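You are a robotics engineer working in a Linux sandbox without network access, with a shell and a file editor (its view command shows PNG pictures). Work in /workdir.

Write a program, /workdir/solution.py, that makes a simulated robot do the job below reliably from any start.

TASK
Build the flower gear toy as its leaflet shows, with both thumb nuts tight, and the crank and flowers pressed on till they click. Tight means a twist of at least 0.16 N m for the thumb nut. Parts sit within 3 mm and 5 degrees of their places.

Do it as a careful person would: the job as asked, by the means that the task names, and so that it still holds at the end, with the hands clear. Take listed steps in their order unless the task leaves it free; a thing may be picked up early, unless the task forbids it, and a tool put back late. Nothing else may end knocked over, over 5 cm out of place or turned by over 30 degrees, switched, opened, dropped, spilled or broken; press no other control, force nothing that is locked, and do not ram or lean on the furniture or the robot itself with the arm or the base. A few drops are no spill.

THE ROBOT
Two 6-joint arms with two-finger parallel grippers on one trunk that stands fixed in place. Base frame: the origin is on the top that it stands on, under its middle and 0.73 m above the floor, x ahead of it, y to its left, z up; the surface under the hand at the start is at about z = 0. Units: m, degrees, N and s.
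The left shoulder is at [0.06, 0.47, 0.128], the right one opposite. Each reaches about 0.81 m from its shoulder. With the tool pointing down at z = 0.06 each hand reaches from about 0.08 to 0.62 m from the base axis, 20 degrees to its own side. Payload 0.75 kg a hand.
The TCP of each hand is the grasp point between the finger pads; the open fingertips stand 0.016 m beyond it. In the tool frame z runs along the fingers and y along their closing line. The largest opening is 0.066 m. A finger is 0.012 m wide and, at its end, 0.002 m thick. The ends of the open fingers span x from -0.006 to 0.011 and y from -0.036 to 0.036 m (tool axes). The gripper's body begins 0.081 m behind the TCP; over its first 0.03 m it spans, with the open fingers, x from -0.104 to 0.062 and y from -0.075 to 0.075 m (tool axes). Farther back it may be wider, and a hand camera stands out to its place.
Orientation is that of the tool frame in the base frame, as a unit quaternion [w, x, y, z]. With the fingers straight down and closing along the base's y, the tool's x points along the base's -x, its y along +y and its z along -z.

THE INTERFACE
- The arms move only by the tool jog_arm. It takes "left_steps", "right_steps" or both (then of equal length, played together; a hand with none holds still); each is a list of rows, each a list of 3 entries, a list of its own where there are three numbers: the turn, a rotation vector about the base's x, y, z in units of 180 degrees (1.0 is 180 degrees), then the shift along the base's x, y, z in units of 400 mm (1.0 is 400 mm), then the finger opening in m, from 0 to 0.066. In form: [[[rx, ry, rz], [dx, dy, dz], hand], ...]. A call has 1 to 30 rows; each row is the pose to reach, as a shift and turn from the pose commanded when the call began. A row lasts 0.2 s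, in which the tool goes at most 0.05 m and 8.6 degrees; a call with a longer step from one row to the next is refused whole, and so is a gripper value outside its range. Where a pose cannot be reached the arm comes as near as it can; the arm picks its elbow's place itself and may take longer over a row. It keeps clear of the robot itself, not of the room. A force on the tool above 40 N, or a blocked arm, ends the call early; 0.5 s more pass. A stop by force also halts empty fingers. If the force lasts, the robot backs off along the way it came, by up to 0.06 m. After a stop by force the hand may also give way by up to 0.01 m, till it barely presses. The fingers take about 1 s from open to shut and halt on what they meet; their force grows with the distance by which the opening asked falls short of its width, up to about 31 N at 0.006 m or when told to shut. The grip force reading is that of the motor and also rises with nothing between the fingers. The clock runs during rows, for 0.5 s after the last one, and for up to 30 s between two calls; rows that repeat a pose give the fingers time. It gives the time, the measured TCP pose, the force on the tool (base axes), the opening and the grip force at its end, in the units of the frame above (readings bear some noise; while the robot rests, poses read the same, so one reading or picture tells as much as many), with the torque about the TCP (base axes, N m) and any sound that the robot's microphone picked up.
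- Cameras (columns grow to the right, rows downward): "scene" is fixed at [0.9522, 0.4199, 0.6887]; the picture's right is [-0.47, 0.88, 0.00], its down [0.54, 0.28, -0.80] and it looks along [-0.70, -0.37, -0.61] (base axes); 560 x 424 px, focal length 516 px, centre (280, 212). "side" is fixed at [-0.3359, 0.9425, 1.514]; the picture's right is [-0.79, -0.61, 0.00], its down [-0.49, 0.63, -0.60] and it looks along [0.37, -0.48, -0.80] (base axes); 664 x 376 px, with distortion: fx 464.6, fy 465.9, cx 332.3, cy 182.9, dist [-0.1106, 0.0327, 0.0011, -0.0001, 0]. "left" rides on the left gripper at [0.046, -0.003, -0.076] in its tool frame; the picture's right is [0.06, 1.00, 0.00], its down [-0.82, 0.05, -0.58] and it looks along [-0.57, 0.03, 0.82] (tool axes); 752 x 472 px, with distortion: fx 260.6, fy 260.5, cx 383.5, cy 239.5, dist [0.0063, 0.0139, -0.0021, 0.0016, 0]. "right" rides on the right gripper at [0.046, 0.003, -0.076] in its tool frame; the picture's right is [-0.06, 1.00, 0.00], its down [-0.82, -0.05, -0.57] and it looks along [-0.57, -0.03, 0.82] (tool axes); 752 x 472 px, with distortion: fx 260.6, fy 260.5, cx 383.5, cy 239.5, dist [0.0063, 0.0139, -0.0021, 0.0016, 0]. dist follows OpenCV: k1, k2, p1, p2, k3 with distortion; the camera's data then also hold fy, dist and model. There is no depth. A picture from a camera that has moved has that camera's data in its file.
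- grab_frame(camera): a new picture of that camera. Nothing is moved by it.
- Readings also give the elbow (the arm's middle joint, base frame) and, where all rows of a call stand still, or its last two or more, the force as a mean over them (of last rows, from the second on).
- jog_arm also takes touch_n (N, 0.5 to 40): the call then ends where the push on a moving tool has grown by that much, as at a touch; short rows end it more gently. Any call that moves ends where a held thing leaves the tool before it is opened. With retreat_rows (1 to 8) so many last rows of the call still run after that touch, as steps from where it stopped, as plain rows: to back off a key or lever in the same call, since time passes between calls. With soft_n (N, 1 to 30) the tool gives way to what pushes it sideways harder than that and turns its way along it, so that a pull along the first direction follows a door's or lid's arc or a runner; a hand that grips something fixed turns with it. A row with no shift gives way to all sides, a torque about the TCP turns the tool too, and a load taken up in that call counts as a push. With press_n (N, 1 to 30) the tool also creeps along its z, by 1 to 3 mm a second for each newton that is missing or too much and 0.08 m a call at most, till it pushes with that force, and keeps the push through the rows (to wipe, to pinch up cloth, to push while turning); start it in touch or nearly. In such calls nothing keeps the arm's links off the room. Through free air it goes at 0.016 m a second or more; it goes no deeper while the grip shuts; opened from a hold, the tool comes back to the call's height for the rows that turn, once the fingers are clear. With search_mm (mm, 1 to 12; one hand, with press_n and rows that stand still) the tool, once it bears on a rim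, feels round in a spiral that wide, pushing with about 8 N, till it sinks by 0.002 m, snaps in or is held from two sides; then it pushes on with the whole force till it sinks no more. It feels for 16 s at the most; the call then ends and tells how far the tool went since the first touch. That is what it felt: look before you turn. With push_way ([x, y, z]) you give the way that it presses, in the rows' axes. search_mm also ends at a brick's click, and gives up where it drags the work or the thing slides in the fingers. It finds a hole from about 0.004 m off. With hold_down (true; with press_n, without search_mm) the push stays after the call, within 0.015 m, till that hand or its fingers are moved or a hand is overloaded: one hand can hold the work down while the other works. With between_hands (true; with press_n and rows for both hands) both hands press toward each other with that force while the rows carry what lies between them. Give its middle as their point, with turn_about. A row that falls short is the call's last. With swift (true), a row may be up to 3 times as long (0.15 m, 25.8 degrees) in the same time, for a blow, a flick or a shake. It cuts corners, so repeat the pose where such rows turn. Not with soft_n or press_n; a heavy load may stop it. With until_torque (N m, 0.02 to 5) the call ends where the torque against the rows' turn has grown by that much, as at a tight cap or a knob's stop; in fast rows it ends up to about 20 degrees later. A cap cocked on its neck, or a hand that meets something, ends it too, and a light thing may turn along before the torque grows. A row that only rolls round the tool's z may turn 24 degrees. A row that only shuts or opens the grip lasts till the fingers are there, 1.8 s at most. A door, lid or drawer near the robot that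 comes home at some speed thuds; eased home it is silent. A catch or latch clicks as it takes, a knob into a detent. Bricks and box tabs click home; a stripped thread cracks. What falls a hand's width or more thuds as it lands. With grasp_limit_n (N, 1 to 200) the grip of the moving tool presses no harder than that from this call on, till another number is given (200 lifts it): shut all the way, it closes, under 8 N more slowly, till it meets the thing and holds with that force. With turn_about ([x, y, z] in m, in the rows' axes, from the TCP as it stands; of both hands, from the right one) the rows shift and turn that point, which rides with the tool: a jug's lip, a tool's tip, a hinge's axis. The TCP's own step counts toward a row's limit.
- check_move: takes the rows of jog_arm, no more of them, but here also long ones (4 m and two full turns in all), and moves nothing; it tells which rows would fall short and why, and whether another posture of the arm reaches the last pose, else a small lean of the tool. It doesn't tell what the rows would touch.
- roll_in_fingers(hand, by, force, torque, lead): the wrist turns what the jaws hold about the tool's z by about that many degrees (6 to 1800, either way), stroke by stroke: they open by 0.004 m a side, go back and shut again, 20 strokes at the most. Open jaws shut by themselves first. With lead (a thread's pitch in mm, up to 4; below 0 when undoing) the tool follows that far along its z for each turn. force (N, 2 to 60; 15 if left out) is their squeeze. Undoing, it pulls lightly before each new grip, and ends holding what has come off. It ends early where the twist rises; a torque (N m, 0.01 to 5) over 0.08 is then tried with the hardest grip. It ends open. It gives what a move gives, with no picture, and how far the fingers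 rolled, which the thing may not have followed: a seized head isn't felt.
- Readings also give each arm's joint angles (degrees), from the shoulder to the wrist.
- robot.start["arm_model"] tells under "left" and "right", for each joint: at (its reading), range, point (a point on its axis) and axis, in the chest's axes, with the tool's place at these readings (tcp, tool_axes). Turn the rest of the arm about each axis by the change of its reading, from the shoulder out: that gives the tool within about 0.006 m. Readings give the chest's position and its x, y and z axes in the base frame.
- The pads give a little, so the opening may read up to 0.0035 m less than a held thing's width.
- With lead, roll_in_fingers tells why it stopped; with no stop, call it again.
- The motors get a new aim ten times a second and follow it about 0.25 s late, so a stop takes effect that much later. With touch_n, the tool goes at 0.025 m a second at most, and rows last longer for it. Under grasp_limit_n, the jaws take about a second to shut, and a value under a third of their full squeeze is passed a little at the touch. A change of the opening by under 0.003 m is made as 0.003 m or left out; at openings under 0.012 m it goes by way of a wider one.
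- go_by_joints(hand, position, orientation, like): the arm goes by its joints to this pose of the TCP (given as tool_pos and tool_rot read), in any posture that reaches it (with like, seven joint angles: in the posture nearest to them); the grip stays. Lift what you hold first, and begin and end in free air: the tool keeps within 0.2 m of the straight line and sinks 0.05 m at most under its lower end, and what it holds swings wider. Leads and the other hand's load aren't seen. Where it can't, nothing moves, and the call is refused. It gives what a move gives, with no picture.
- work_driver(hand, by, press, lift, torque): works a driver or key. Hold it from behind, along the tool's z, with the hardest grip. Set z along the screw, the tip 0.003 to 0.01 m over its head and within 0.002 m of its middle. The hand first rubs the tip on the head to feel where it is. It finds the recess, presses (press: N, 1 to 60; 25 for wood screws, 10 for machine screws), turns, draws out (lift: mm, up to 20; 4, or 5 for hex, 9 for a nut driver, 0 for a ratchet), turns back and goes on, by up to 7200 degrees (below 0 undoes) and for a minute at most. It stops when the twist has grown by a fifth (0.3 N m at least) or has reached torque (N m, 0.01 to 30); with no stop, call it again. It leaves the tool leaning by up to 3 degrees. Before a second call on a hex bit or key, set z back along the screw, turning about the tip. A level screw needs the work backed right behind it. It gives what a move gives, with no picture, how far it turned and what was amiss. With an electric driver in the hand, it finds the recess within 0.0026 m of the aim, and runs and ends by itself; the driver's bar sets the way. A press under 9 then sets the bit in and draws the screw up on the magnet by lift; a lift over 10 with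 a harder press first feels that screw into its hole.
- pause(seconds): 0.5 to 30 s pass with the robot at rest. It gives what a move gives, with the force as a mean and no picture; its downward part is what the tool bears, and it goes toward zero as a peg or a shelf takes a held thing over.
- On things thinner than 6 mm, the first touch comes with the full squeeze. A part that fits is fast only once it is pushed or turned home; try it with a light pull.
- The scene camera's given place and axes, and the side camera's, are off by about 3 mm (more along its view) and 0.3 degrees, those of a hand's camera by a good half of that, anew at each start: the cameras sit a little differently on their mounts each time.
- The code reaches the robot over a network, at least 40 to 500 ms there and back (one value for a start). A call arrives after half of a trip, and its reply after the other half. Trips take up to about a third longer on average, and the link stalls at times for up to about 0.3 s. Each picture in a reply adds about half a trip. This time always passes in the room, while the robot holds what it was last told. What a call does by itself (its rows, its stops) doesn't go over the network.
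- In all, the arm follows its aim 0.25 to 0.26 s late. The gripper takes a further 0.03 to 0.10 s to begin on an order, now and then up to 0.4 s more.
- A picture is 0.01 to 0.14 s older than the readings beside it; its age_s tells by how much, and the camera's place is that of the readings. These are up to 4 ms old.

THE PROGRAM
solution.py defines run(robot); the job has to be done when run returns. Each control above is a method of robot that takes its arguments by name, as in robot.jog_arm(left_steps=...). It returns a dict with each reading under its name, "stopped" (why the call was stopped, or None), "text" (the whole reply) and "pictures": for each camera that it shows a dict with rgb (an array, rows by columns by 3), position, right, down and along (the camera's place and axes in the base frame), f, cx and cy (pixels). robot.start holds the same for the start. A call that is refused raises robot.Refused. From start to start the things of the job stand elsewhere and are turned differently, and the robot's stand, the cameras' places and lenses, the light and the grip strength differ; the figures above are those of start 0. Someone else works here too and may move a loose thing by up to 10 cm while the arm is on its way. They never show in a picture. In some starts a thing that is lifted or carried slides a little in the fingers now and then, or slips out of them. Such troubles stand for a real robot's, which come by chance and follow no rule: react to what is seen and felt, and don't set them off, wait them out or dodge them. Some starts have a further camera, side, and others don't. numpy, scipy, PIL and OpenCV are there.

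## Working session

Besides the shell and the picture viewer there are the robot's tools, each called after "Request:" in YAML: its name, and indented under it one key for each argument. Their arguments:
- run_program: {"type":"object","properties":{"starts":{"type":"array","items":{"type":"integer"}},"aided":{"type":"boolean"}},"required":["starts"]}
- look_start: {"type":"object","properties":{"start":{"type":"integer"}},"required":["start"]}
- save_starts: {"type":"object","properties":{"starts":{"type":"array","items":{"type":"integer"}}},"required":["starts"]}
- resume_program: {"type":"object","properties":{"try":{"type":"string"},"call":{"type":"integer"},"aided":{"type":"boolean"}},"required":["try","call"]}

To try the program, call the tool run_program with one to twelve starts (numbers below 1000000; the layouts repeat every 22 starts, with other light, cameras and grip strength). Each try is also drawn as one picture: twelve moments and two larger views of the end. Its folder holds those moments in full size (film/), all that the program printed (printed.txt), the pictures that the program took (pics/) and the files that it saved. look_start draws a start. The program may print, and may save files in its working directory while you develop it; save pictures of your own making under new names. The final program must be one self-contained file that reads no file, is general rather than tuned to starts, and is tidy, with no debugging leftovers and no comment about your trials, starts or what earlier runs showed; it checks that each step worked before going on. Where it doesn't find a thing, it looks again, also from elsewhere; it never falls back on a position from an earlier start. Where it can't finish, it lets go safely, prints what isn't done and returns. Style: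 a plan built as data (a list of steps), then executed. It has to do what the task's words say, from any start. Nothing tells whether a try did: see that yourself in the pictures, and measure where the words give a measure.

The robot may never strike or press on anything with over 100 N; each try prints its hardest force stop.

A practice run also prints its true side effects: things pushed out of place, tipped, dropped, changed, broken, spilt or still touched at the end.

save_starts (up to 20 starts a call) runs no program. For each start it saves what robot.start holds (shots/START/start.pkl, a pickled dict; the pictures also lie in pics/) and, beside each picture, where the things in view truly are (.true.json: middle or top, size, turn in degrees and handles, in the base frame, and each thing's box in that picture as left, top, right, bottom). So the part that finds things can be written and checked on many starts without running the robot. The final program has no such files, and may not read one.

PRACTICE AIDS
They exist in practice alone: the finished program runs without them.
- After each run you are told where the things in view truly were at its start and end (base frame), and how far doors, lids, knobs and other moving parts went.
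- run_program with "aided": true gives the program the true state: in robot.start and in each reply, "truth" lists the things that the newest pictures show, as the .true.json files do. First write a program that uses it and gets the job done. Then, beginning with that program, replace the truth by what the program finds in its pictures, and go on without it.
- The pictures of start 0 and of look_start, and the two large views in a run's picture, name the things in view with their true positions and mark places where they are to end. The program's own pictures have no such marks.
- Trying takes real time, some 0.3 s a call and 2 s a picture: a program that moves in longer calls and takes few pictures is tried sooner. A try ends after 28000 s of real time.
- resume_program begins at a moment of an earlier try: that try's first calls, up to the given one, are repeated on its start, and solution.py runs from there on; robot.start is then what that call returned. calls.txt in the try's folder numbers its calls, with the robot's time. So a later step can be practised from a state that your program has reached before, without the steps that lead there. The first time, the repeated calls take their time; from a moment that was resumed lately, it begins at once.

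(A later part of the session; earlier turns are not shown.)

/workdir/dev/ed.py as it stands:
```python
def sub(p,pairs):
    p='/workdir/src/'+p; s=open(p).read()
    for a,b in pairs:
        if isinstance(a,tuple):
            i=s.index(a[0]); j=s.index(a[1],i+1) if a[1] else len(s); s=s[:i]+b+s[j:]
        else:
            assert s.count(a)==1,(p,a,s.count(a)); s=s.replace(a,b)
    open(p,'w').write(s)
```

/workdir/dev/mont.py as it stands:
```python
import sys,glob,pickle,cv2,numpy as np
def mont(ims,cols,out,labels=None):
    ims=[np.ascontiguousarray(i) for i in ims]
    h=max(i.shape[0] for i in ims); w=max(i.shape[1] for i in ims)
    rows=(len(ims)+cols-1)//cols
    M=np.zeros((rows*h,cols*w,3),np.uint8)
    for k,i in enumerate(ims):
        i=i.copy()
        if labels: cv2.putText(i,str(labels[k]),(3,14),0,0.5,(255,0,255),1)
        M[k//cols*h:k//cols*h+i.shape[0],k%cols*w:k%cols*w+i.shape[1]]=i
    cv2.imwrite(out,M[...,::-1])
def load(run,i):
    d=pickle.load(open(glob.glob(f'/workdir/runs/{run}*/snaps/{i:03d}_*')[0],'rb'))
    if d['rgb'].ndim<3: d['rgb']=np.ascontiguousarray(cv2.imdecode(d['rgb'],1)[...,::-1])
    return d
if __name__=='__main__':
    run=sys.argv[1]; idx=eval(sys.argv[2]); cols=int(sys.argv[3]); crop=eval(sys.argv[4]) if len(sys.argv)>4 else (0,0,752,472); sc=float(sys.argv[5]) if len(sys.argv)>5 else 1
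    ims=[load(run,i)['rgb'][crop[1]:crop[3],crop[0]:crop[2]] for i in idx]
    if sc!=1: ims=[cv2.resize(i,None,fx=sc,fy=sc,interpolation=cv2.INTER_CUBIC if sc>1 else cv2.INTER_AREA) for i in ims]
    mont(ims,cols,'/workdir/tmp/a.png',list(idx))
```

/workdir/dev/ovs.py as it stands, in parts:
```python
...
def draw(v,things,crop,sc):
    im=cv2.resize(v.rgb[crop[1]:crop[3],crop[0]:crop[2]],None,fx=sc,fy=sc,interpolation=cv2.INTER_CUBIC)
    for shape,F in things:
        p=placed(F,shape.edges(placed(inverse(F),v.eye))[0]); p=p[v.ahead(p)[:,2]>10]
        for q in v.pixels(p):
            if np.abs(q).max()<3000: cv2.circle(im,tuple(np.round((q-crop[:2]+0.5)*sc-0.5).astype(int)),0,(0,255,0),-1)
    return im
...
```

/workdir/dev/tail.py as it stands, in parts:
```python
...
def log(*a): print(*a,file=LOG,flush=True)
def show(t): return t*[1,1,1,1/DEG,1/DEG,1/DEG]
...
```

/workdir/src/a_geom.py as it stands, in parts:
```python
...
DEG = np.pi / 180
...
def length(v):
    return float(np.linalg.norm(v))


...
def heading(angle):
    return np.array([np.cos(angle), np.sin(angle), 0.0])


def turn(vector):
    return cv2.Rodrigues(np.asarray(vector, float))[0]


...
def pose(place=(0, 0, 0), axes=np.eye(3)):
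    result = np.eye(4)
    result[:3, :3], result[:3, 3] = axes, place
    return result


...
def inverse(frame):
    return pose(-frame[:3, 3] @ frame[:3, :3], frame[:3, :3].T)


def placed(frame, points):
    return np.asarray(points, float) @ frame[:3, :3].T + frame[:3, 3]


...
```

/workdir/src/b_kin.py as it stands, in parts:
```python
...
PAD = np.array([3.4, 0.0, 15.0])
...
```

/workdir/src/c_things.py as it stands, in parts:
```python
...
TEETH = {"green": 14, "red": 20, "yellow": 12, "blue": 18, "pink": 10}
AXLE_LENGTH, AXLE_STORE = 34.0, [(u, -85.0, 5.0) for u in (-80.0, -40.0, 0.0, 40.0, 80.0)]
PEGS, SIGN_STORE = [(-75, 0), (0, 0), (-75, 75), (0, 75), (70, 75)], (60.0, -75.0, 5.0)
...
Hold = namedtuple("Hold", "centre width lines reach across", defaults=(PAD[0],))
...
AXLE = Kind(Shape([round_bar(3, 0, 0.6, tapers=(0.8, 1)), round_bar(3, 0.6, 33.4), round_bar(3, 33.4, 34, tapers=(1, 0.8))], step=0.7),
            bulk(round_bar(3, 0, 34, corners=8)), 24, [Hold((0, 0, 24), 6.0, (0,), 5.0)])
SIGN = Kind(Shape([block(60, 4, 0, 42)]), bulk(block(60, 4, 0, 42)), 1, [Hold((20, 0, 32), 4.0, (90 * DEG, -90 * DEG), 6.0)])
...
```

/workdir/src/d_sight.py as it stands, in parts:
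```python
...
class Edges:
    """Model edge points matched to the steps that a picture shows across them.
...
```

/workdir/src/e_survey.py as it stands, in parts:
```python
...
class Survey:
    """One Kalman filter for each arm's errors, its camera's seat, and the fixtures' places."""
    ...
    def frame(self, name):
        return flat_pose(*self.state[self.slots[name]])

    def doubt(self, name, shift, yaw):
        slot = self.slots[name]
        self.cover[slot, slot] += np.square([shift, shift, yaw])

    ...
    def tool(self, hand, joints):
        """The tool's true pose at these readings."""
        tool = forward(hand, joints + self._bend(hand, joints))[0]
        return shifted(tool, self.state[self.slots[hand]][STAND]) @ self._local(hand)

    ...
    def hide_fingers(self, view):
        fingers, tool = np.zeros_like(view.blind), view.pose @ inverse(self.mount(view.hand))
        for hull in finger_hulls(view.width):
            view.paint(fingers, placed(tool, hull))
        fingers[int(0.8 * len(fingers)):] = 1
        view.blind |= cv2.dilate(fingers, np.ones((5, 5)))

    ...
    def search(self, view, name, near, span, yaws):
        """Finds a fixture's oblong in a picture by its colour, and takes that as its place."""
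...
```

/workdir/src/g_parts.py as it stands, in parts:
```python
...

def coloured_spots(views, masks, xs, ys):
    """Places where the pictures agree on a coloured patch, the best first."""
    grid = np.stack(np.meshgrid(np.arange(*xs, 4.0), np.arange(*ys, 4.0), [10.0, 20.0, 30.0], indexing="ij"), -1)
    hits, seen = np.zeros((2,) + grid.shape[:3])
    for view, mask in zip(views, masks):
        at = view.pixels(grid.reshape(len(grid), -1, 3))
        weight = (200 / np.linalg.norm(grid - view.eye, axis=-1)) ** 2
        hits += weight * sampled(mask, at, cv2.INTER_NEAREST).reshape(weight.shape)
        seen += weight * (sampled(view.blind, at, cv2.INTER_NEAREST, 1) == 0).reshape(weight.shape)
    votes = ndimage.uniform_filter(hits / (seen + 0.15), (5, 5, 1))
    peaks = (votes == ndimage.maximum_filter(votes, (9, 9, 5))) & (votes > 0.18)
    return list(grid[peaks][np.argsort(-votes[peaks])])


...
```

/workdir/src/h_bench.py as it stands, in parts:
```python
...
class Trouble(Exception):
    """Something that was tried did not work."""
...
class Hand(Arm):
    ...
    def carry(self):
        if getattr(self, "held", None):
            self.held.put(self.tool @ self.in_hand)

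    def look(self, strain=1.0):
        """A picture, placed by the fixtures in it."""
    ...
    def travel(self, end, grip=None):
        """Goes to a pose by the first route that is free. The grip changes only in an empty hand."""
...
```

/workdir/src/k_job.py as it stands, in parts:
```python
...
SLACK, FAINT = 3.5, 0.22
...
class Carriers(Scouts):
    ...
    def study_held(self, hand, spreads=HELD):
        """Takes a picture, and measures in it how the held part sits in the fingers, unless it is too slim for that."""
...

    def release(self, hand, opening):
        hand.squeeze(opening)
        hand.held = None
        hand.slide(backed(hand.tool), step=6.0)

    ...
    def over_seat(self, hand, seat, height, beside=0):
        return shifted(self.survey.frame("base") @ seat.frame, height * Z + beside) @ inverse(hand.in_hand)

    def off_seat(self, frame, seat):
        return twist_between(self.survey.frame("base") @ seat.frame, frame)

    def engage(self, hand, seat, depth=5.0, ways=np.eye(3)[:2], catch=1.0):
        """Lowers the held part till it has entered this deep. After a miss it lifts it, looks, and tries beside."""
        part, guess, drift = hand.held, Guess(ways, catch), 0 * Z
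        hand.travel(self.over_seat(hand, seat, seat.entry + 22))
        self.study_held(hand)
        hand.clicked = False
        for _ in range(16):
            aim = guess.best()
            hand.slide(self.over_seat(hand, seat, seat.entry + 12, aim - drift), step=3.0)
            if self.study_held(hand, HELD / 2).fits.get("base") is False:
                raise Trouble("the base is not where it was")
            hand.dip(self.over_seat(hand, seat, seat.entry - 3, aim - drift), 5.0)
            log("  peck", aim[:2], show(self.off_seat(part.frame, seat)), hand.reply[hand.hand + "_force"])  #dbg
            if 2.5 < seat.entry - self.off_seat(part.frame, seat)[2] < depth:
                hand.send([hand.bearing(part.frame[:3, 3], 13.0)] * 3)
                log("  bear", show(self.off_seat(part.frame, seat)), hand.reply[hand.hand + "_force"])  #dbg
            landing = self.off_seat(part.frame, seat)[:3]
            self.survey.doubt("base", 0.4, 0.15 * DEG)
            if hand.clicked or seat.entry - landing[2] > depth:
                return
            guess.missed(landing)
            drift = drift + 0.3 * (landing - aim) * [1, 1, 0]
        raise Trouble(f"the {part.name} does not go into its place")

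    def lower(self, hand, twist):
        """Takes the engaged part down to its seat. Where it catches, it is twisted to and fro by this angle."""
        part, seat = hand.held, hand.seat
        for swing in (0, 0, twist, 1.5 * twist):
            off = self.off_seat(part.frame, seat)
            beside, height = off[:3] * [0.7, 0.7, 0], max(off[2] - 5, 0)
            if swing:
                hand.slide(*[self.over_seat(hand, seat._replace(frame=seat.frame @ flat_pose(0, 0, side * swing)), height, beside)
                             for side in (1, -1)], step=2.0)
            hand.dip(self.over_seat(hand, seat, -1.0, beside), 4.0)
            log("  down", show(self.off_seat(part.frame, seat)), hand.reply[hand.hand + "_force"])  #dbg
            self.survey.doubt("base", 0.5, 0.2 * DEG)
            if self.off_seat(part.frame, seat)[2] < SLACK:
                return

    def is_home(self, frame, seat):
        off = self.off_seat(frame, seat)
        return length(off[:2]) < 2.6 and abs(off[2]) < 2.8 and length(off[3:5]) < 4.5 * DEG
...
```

```bash
cd /workdir/dev; python3 - <<'E'
from ed import sub
sub('c_things.py',[("[(u, -85.0, 5.0) for u in","[(u, -85.0, 5.8) for u in"),("[Hold((0, 0, 24), 6.0, (0,), 5.0)]","[Hold((0, 0, 23.2), 6.0, (0,), 5.0)]")])
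sub('g_parts.py',[("def coloured_spots(",'''def tip_shift(view, frame, way):
    """How far along a way the tip of a held axle shows beside its supposed place; 0 if it does not show."""
    points, ways, outer = AXLE.shape.edges(placed(inverse(frame), view.eye))
    tip, shifts, scores = outer & (ways[:, 2] == 0) & (points[:, 2] < 2), np.arange(-7, 7.1, 0.2), []
    for shift in shifts:
        edges = Edges(view, view.rgb, placed(frame, points[tip]) + shift * way, ways[tip] @ frame[:3, :3].T, 2, least=3.0)
        scores.append((edges.found * np.exp(-0.5 * (edges.offsets / 0.8) ** 2) * np.minimum(edges.strength / 8, 1)).sum())
    best = np.argmax(scores * np.exp(-0.5 * (shifts / 6) ** 2))
    log("  tip", "%.1f %.2f" % (shifts[best], scores[best] / max(tip.sum(), 1)), tip.sum())  #dbg
    return shifts[best] if scores[best] > 0.4 * max(tip.sum(), 5) else 0.0


def coloured_spots(''')])
sub('k_job.py',[("    def release(self, hand, opening):",'''    def study_axle(self, hand, view, play):
        """Takes the tip of the held axle to be where it shows: by a shift of up to play, and beyond that by a swing."""
        off = tip_shift(view, hand.held.frame, hand.tool[:3, 0])
        shift, pads = np.clip(off, -play, play), pose(PAD - 4 * Z)
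        lever = (hand.in_hand[:3, 3] - pads[:3, 3])[2]
        hand.in_hand = pose(shift * X) @ pads @ pose(axes=turn(Y * (off - shift) / lever)) @ inverse(pads) @ hand.in_hand
        hand.carry()

    def release(self, hand, opening):'''),
("""        hand.travel(self.over_seat(hand, seat, seat.entry + 22))
        self.study_held(hand)
        hand.clicked = False
        for _ in range(16):
            aim = guess.best()
""","""        hand.clicked = False
        for misses in range(16):
            if not misses or part.kind is AXLE:
                hand.travel(self.over_seat(hand, seat, seat.entry + 22))
                view = self.study_held(hand)
            if part.kind is AXLE:
                self.study_axle(hand, view, 0.3 if misses else 2.0)
            aim = guess.best()
"""),
("""            self.survey.doubt("base", 0.5, 0.2 * DEG)
            if self.off_seat(part.frame, seat)[2] < SLACK:
                return
""","""            self.survey.doubt("base", 0.5, 0.2 * DEG)
            if length(self.off_seat(part.frame, seat)[:2]) > 4.5:
                raise Trouble(f"the {part.name} went beside its place")
            if self.off_seat(part.frame, seat)[2] < SLACK:
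                return
""")])
E
cat > t_axle6.py <<'E'
from ovs import *
import g_parts
msg=[]
g_parts.log=lambda *a: msg.append(a[1]+'/%d'%a[2])
data=pickle.load(open('/workdir/tmp/axles.pkl','rb')); last=None
for run,k,pitch,inh,seq in data:
    v=seq[0][1]; v.blind=np.zeros_like(v.blind); S=Survey(); S.mount=lambda h:v.pose; S.hide_fingers(v); v.blind[250:]=0
    g_parts.tip_shift(v,inh@pose(0.8*Z),X)
    if k=='5': print(run,msg); msg.clear()
E
python3 t_axle6.py; grep -h "down" ../runs/03[13]_*/log.txt | python3 -c "
import sys,re,numpy as np
d=np.array([re.search(r'\[(.*?)\]',l).group(1).split() for l in sys.stdin if l.startswith('  down')],float); print(np.sort(np.hypot(d[:,0],d[:,1]))[-14:])"
```

```text
031_start44 ['-1.0 0.83/26', '-0.4 0.72/26', '-0.4 0.82/26', '0.2 0.94/26', '0.0 0.94/27']
031_start45 ['0.0 0.50/26', '5.6 0.73/26', '3.8 0.74/26', '-0.2 0.95/27', '-0.2 0.91/27']
031_start47 ['-1.2 0.52/26', '-1.6 0.60/26', '-1.2 0.65/26', '-2.0 0.46/26', '-0.2 0.90/26']
031_start48 ['0.6 0.45/26', '-0.8 0.66/26', '-1.4 0.69/26', '-0.4 0.89/26', '-0.4 0.87/27']
031_start49 ['-1.6 0.69/26', '-0.4 0.76/26', '-1.0 0.83/26', '0.0 0.96/26', '-0.2 0.94/27']
031_start50 ['-1.2 0.93/26', '-0.6 0.82/26', '-0.6 0.95/26', '-0.4 0.75/26', '0.0 0.84/27']
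033_start51 ['-0.6 0.61/26', '-0.4 0.84/26', '-1.4 0.66/26', '-0.8 0.92/26', '0.0 0.87/27']
033_start52 ['-1.0 0.79/26', '-1.2 0.80/26', '0.0 0.86/26', '-0.2 0.92/27', '0.6 0.90/27']
033_start53 ['-0.6 0.87/26', '0.0 0.85/26', '-0.4 0.63/26', '0.8 0.95/26', '0.8 0.91/27']
033_start54 ['-1.2 0.74/26', '-1.4 0.65/26', '-1.2 0.59/26', '-0.8 0.87/26', '-0.2 0.85/27']
033_start55 ['0.0 0.33/26', '5.0 0.74/26', '6.0 0.71/26', '-1.8 0.92/26', '-1.4 0.89/27']
033_start56 ['-1.4 0.94/26', '-0.4 0.83/26', '0.0 0.94/26', '0.8 0.95/27', '0.6 0.92/27']
033_start66 ['-0.6 0.36/26', '0.0 0.62/26', '-0.8 0.67/26', '0.2 0.98/26', '-1.6 0.97/26']
033_start70 ['-0.4 0.79/26', '-1.0 0.74/26', '-1.0 0.87/26', '0.0 0.93/26', '0.4 0.93/27']
[ 6.9339527   6.97775035  7.29381245  7.48978638  7.80026282  7.81117789
  7.92667648  8.23771813  8.56664462  8.68675428  9.54486249  9.65293738
 10.06125241 10.46411487]
```

```bash
cd /workdir/dev; python3 - <<'E'
from ed import sub
sub('g_parts.py',[("""    for shift in shifts:
        edges = Edges(view, view.rgb, placed(frame, points[tip]) + shift * way, ways[tip] @ frame[:3, :3].T, 2, least=3.0)
        scores.append((edges.found * np.exp(-0.5 * (edges.offsets / 0.8) ** 2) * np.minimum(edges.strength / 8, 1)).sum())
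""","""    darkness = view.rgb @ np.float32([-1, -0.6, 0])
    for shift in shifts:
        edges = Edges(view, darkness, placed(frame, points[tip]) + shift * way, ways[tip] @ frame[:3, :3].T, 2, least=2.0)
        scores.append((edges.found * np.exp(-0.5 * (edges.offsets / 0.8) ** 2) * np.minimum(edges.strength / 6, 1)).sum())
""")])
E
python3 t_axle6.py; python3 - <<'E'
import glob,re,numpy as np
for d in sorted(glob.glob('/workdir/runs/03[123]_*')):
    for blk in open(d+'/log.txt').read().split('STEP ')[1:]:
        v=[np.hypot(*map(float,x.split()[:2])) for x in re.findall(r'down \[(.*?)\]',blk)]
        if v and max(v)>2.3: print(d[-11:],blk[:24].split('call')[0],np.round(v,1))
E
```

```text
031_start44 ['-1.0 0.85/26', '-0.4 0.71/26', '-0.4 0.84/26', '0.2 0.93/26', '0.0 0.94/27']
031_start45 ['4.8 0.60/26', '5.6 0.73/26', '3.8 0.73/26', '-0.2 0.95/27', '-0.2 0.90/27']
031_start47 ['-1.2 0.52/26', '-1.6 0.60/26', '-1.2 0.72/26', '-2.0 0.46/26', '-0.4 0.92/26']
031_start48 ['5.4 0.65/26', '-0.8 0.69/26', '-1.2 0.71/26', '-0.4 0.89/26', '-0.4 0.86/27']
031_start49 ['-1.6 0.61/26', '-0.4 0.87/26', '-1.0 0.83/26', '0.0 0.96/26', '-0.4 0.94/27']
031_start50 ['-1.2 0.92/26', '-0.6 0.87/26', '-0.6 0.95/26', '-0.4 0.77/26', '0.0 0.86/27']
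033_start51 ['-0.6 0.62/26', '-0.4 0.82/26', '-1.4 0.61/26', '-0.8 0.94/26', '0.0 0.88/27']
033_start52 ['-1.0 0.81/26', '-1.2 0.82/26', '0.0 0.87/26', '-0.2 0.93/27', '0.6 0.91/27']
033_start53 ['-0.6 0.93/26', '0.0 0.87/26', '-0.4 0.63/26', '0.8 0.95/26', '0.8 0.91/27']
033_start54 ['-1.4 0.73/26', '-1.4 0.64/26', '-1.2 0.62/26', '-0.8 0.88/26', '-0.2 0.86/27']
033_start55 ['3.0 0.30/26', '5.0 0.74/26', '6.0 0.71/26', '-1.8 0.93/26', '-1.4 0.87/27']
033_start56 ['-1.4 0.94/26', '-0.4 0.84/26', '0.0 0.93/26', '0.8 0.95/27', '0.6 0.93/27']
033_start66 ['-0.6 0.37/26', '5.4 0.86/26', '-0.8 0.67/26', '0.2 0.98/26', '-1.6 0.97/26']
033_start70 ['-0.2 0.84/26', '-1.0 0.74/26', '-1.0 0.87/26', '0.0 0.94/26', '0.4 0.92/27']
031_start50 21 fit_sign []  [3.7 3.6]
033_start66 4 fit_axle ['blue']  [5.7 5.7 5.6 7.9]
033_start66 7 fit_gear ['blue']  [ 3.4  6.2  8.7 10.1  2.4  4.8  6.1  7.   2.1  5.3  6.8  7.5  1.8  4.4
  6.9  7.3  1.6  4.8  6.9  7.8  4.4  8.2  8.6  9.5  4.8  7.8  9.7 10.5]
```

```bash
cd /workdir/dev; cat > t_axle7.py <<'E'
from ovs import *
data=pickle.load(open('/workdir/tmp/axles.pkl','rb')); ims=[]
for run,k,pitch,inh,seq in data:
    if (run[-2:],k) in [('45','1'),('45','2'),('45','3'),('48','1'),('55','1'),('55','2'),('55','3'),('66','2')]:
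        ims.append(draw(seq[0][1],[],(356,140,416,215),5)); ims.append(draw(seq[0][1],[(AXLE.shape,inh@pose(0.8*Z))],(356,140,416,215),5))
mont(ims[::2]+ims[1::2],8,'/workdir/tmp/a.png')
E
python3 t_axle7.py
```

```text
(no output)
```

View /workdir/tmp/a.png

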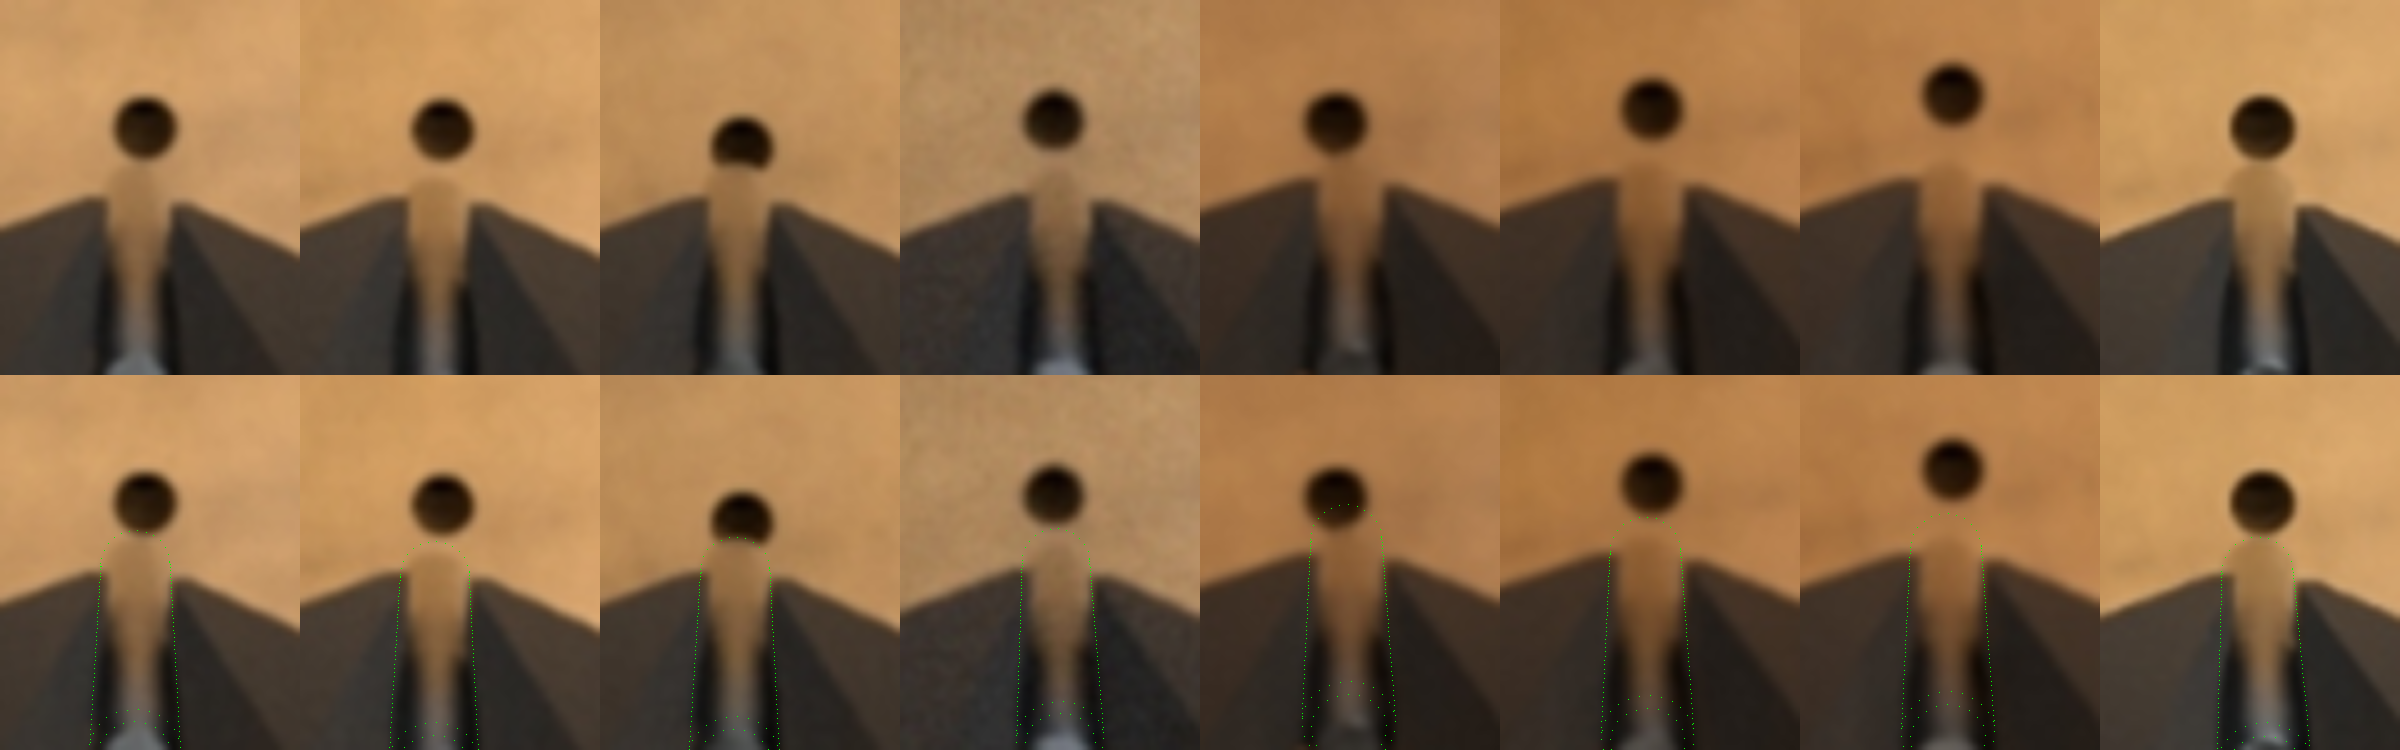

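```bash
cd /workdir/dev; cat > t_axle6.py <<'E'
from ovs import *
import g_parts,re
msg=[]
g_parts.log=lambda *a: msg.append(a[1])
data=pickle.load(open('/workdir/tmp/axles.pkl','rb')); R=[]
for run,k,pitch,inh,seq in data:
    v=seq[0][1]; v.blind=np.zeros_like(v.blind); S=Survey(); S.mount=lambda h:v.pose; S.hide_fingers(v); v.blind[250:]=0
    s=g_parts.tip_shift(v,inh@pose(0.8*Z),X)
    blk=open(f'/workdir/runs/{run}/log.txt').read().split('STEP ')[1+int(k)]
    yaw=float(re.findall(r'to .*\] tilt\d+ yaw(-?\d+)',blk)[-1])*DEG
    D=np.array(re.findall(r'down \[(.*?)\]',blk)[-1].split(),float); P=np.array(re.findall(r'peck \[.*?\] \[(.*?)\]',blk)[-1].split(),float)
    if s<2.5 and s and blk.count('peck')<5: R.append((pitch/DEG,s,P[:3]@heading(yaw),D[:3]@heading(yaw)))
R=np.array(R)
for p in (0,10,20):
    r=R[np.abs(R[:,0]-p)<1]; print(p,len(r),r.mean(0)[1:],r.std(0)[1:],'resid',(r[:,2]-r[:,1]).std(),(r[:,3]-r[:,1]).std())
E
python3 t_axle6.py
```

```text
0 36 [-0.84 -0.55 -0.37] [0.5  0.44 0.44] resid 0.26497733017293257 0.28685260762950593
10 11 [-0.22 -0.08  0.03] [0.71 0.49 0.44] resid 0.41809906044715456 0.4093354674973861
20 13 [-0.14  0.02  0.33] [0.69 0.38 0.66] resid 0.47272568199273407 0.48524050706149424
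```

```bash
cd /workdir/dev; python3 - <<'E'
from ed import sub
sub('c_things.py',[("[(u, -85.0, 5.8) for u in","[(u, -85.0, 6.0) for u in"),("[Hold((0, 0, 23.2), 6.0, (0,), 5.0)]","[Hold((0, 0, 23), 6.0, (0,), 5.0)]")])
sub('k_job.py',[(("    def study_axle(self","    def release(self"),'''    def study_axle(self, hand, seat, play):
        """Looks for the held axle's tip against the bare base. Up to play it is taken to be shifted, beyond that to have swung."""
        hand.travel(self.over_seat(hand, seat, seat.entry + 20) @ pose(12 * Y))
        off = tip_shift(hand.look(), hand.held.frame, hand.tool[:3, 0])
        shift, pads = np.clip(off, -play, play), pose(PAD - 4 * Z)
        swing = pose(axes=turn(Y * (off - shift) / (hand.in_hand - pads)[2, 3]))
        hand.in_hand = pose(shift * X) @ pads @ swing @ inverse(pads) @ hand.in_hand

'''),
("""            if not misses or part.kind is AXLE:
                hand.travel(self.over_seat(hand, seat, seat.entry + 22))
                view = self.study_held(hand)
            if part.kind is AXLE:
                self.study_axle(hand, view, 0.3 if misses else 2.0)
""","""            if part.kind is AXLE:
                self.study_axle(hand, seat, 0.3 if misses else 2.0)
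            elif not misses:
                hand.travel(self.over_seat(hand, seat, seat.entry + 22))
                self.study_held(hand)
"""),
("            if length(self.off_seat(part.frame, seat)[:2]) > 4.5:","            if length(self.off_seat(part.frame, seat)[:2]) > 5:")])
E
cd ..; python3 dev/build.py
```

```text
2167 lines
```

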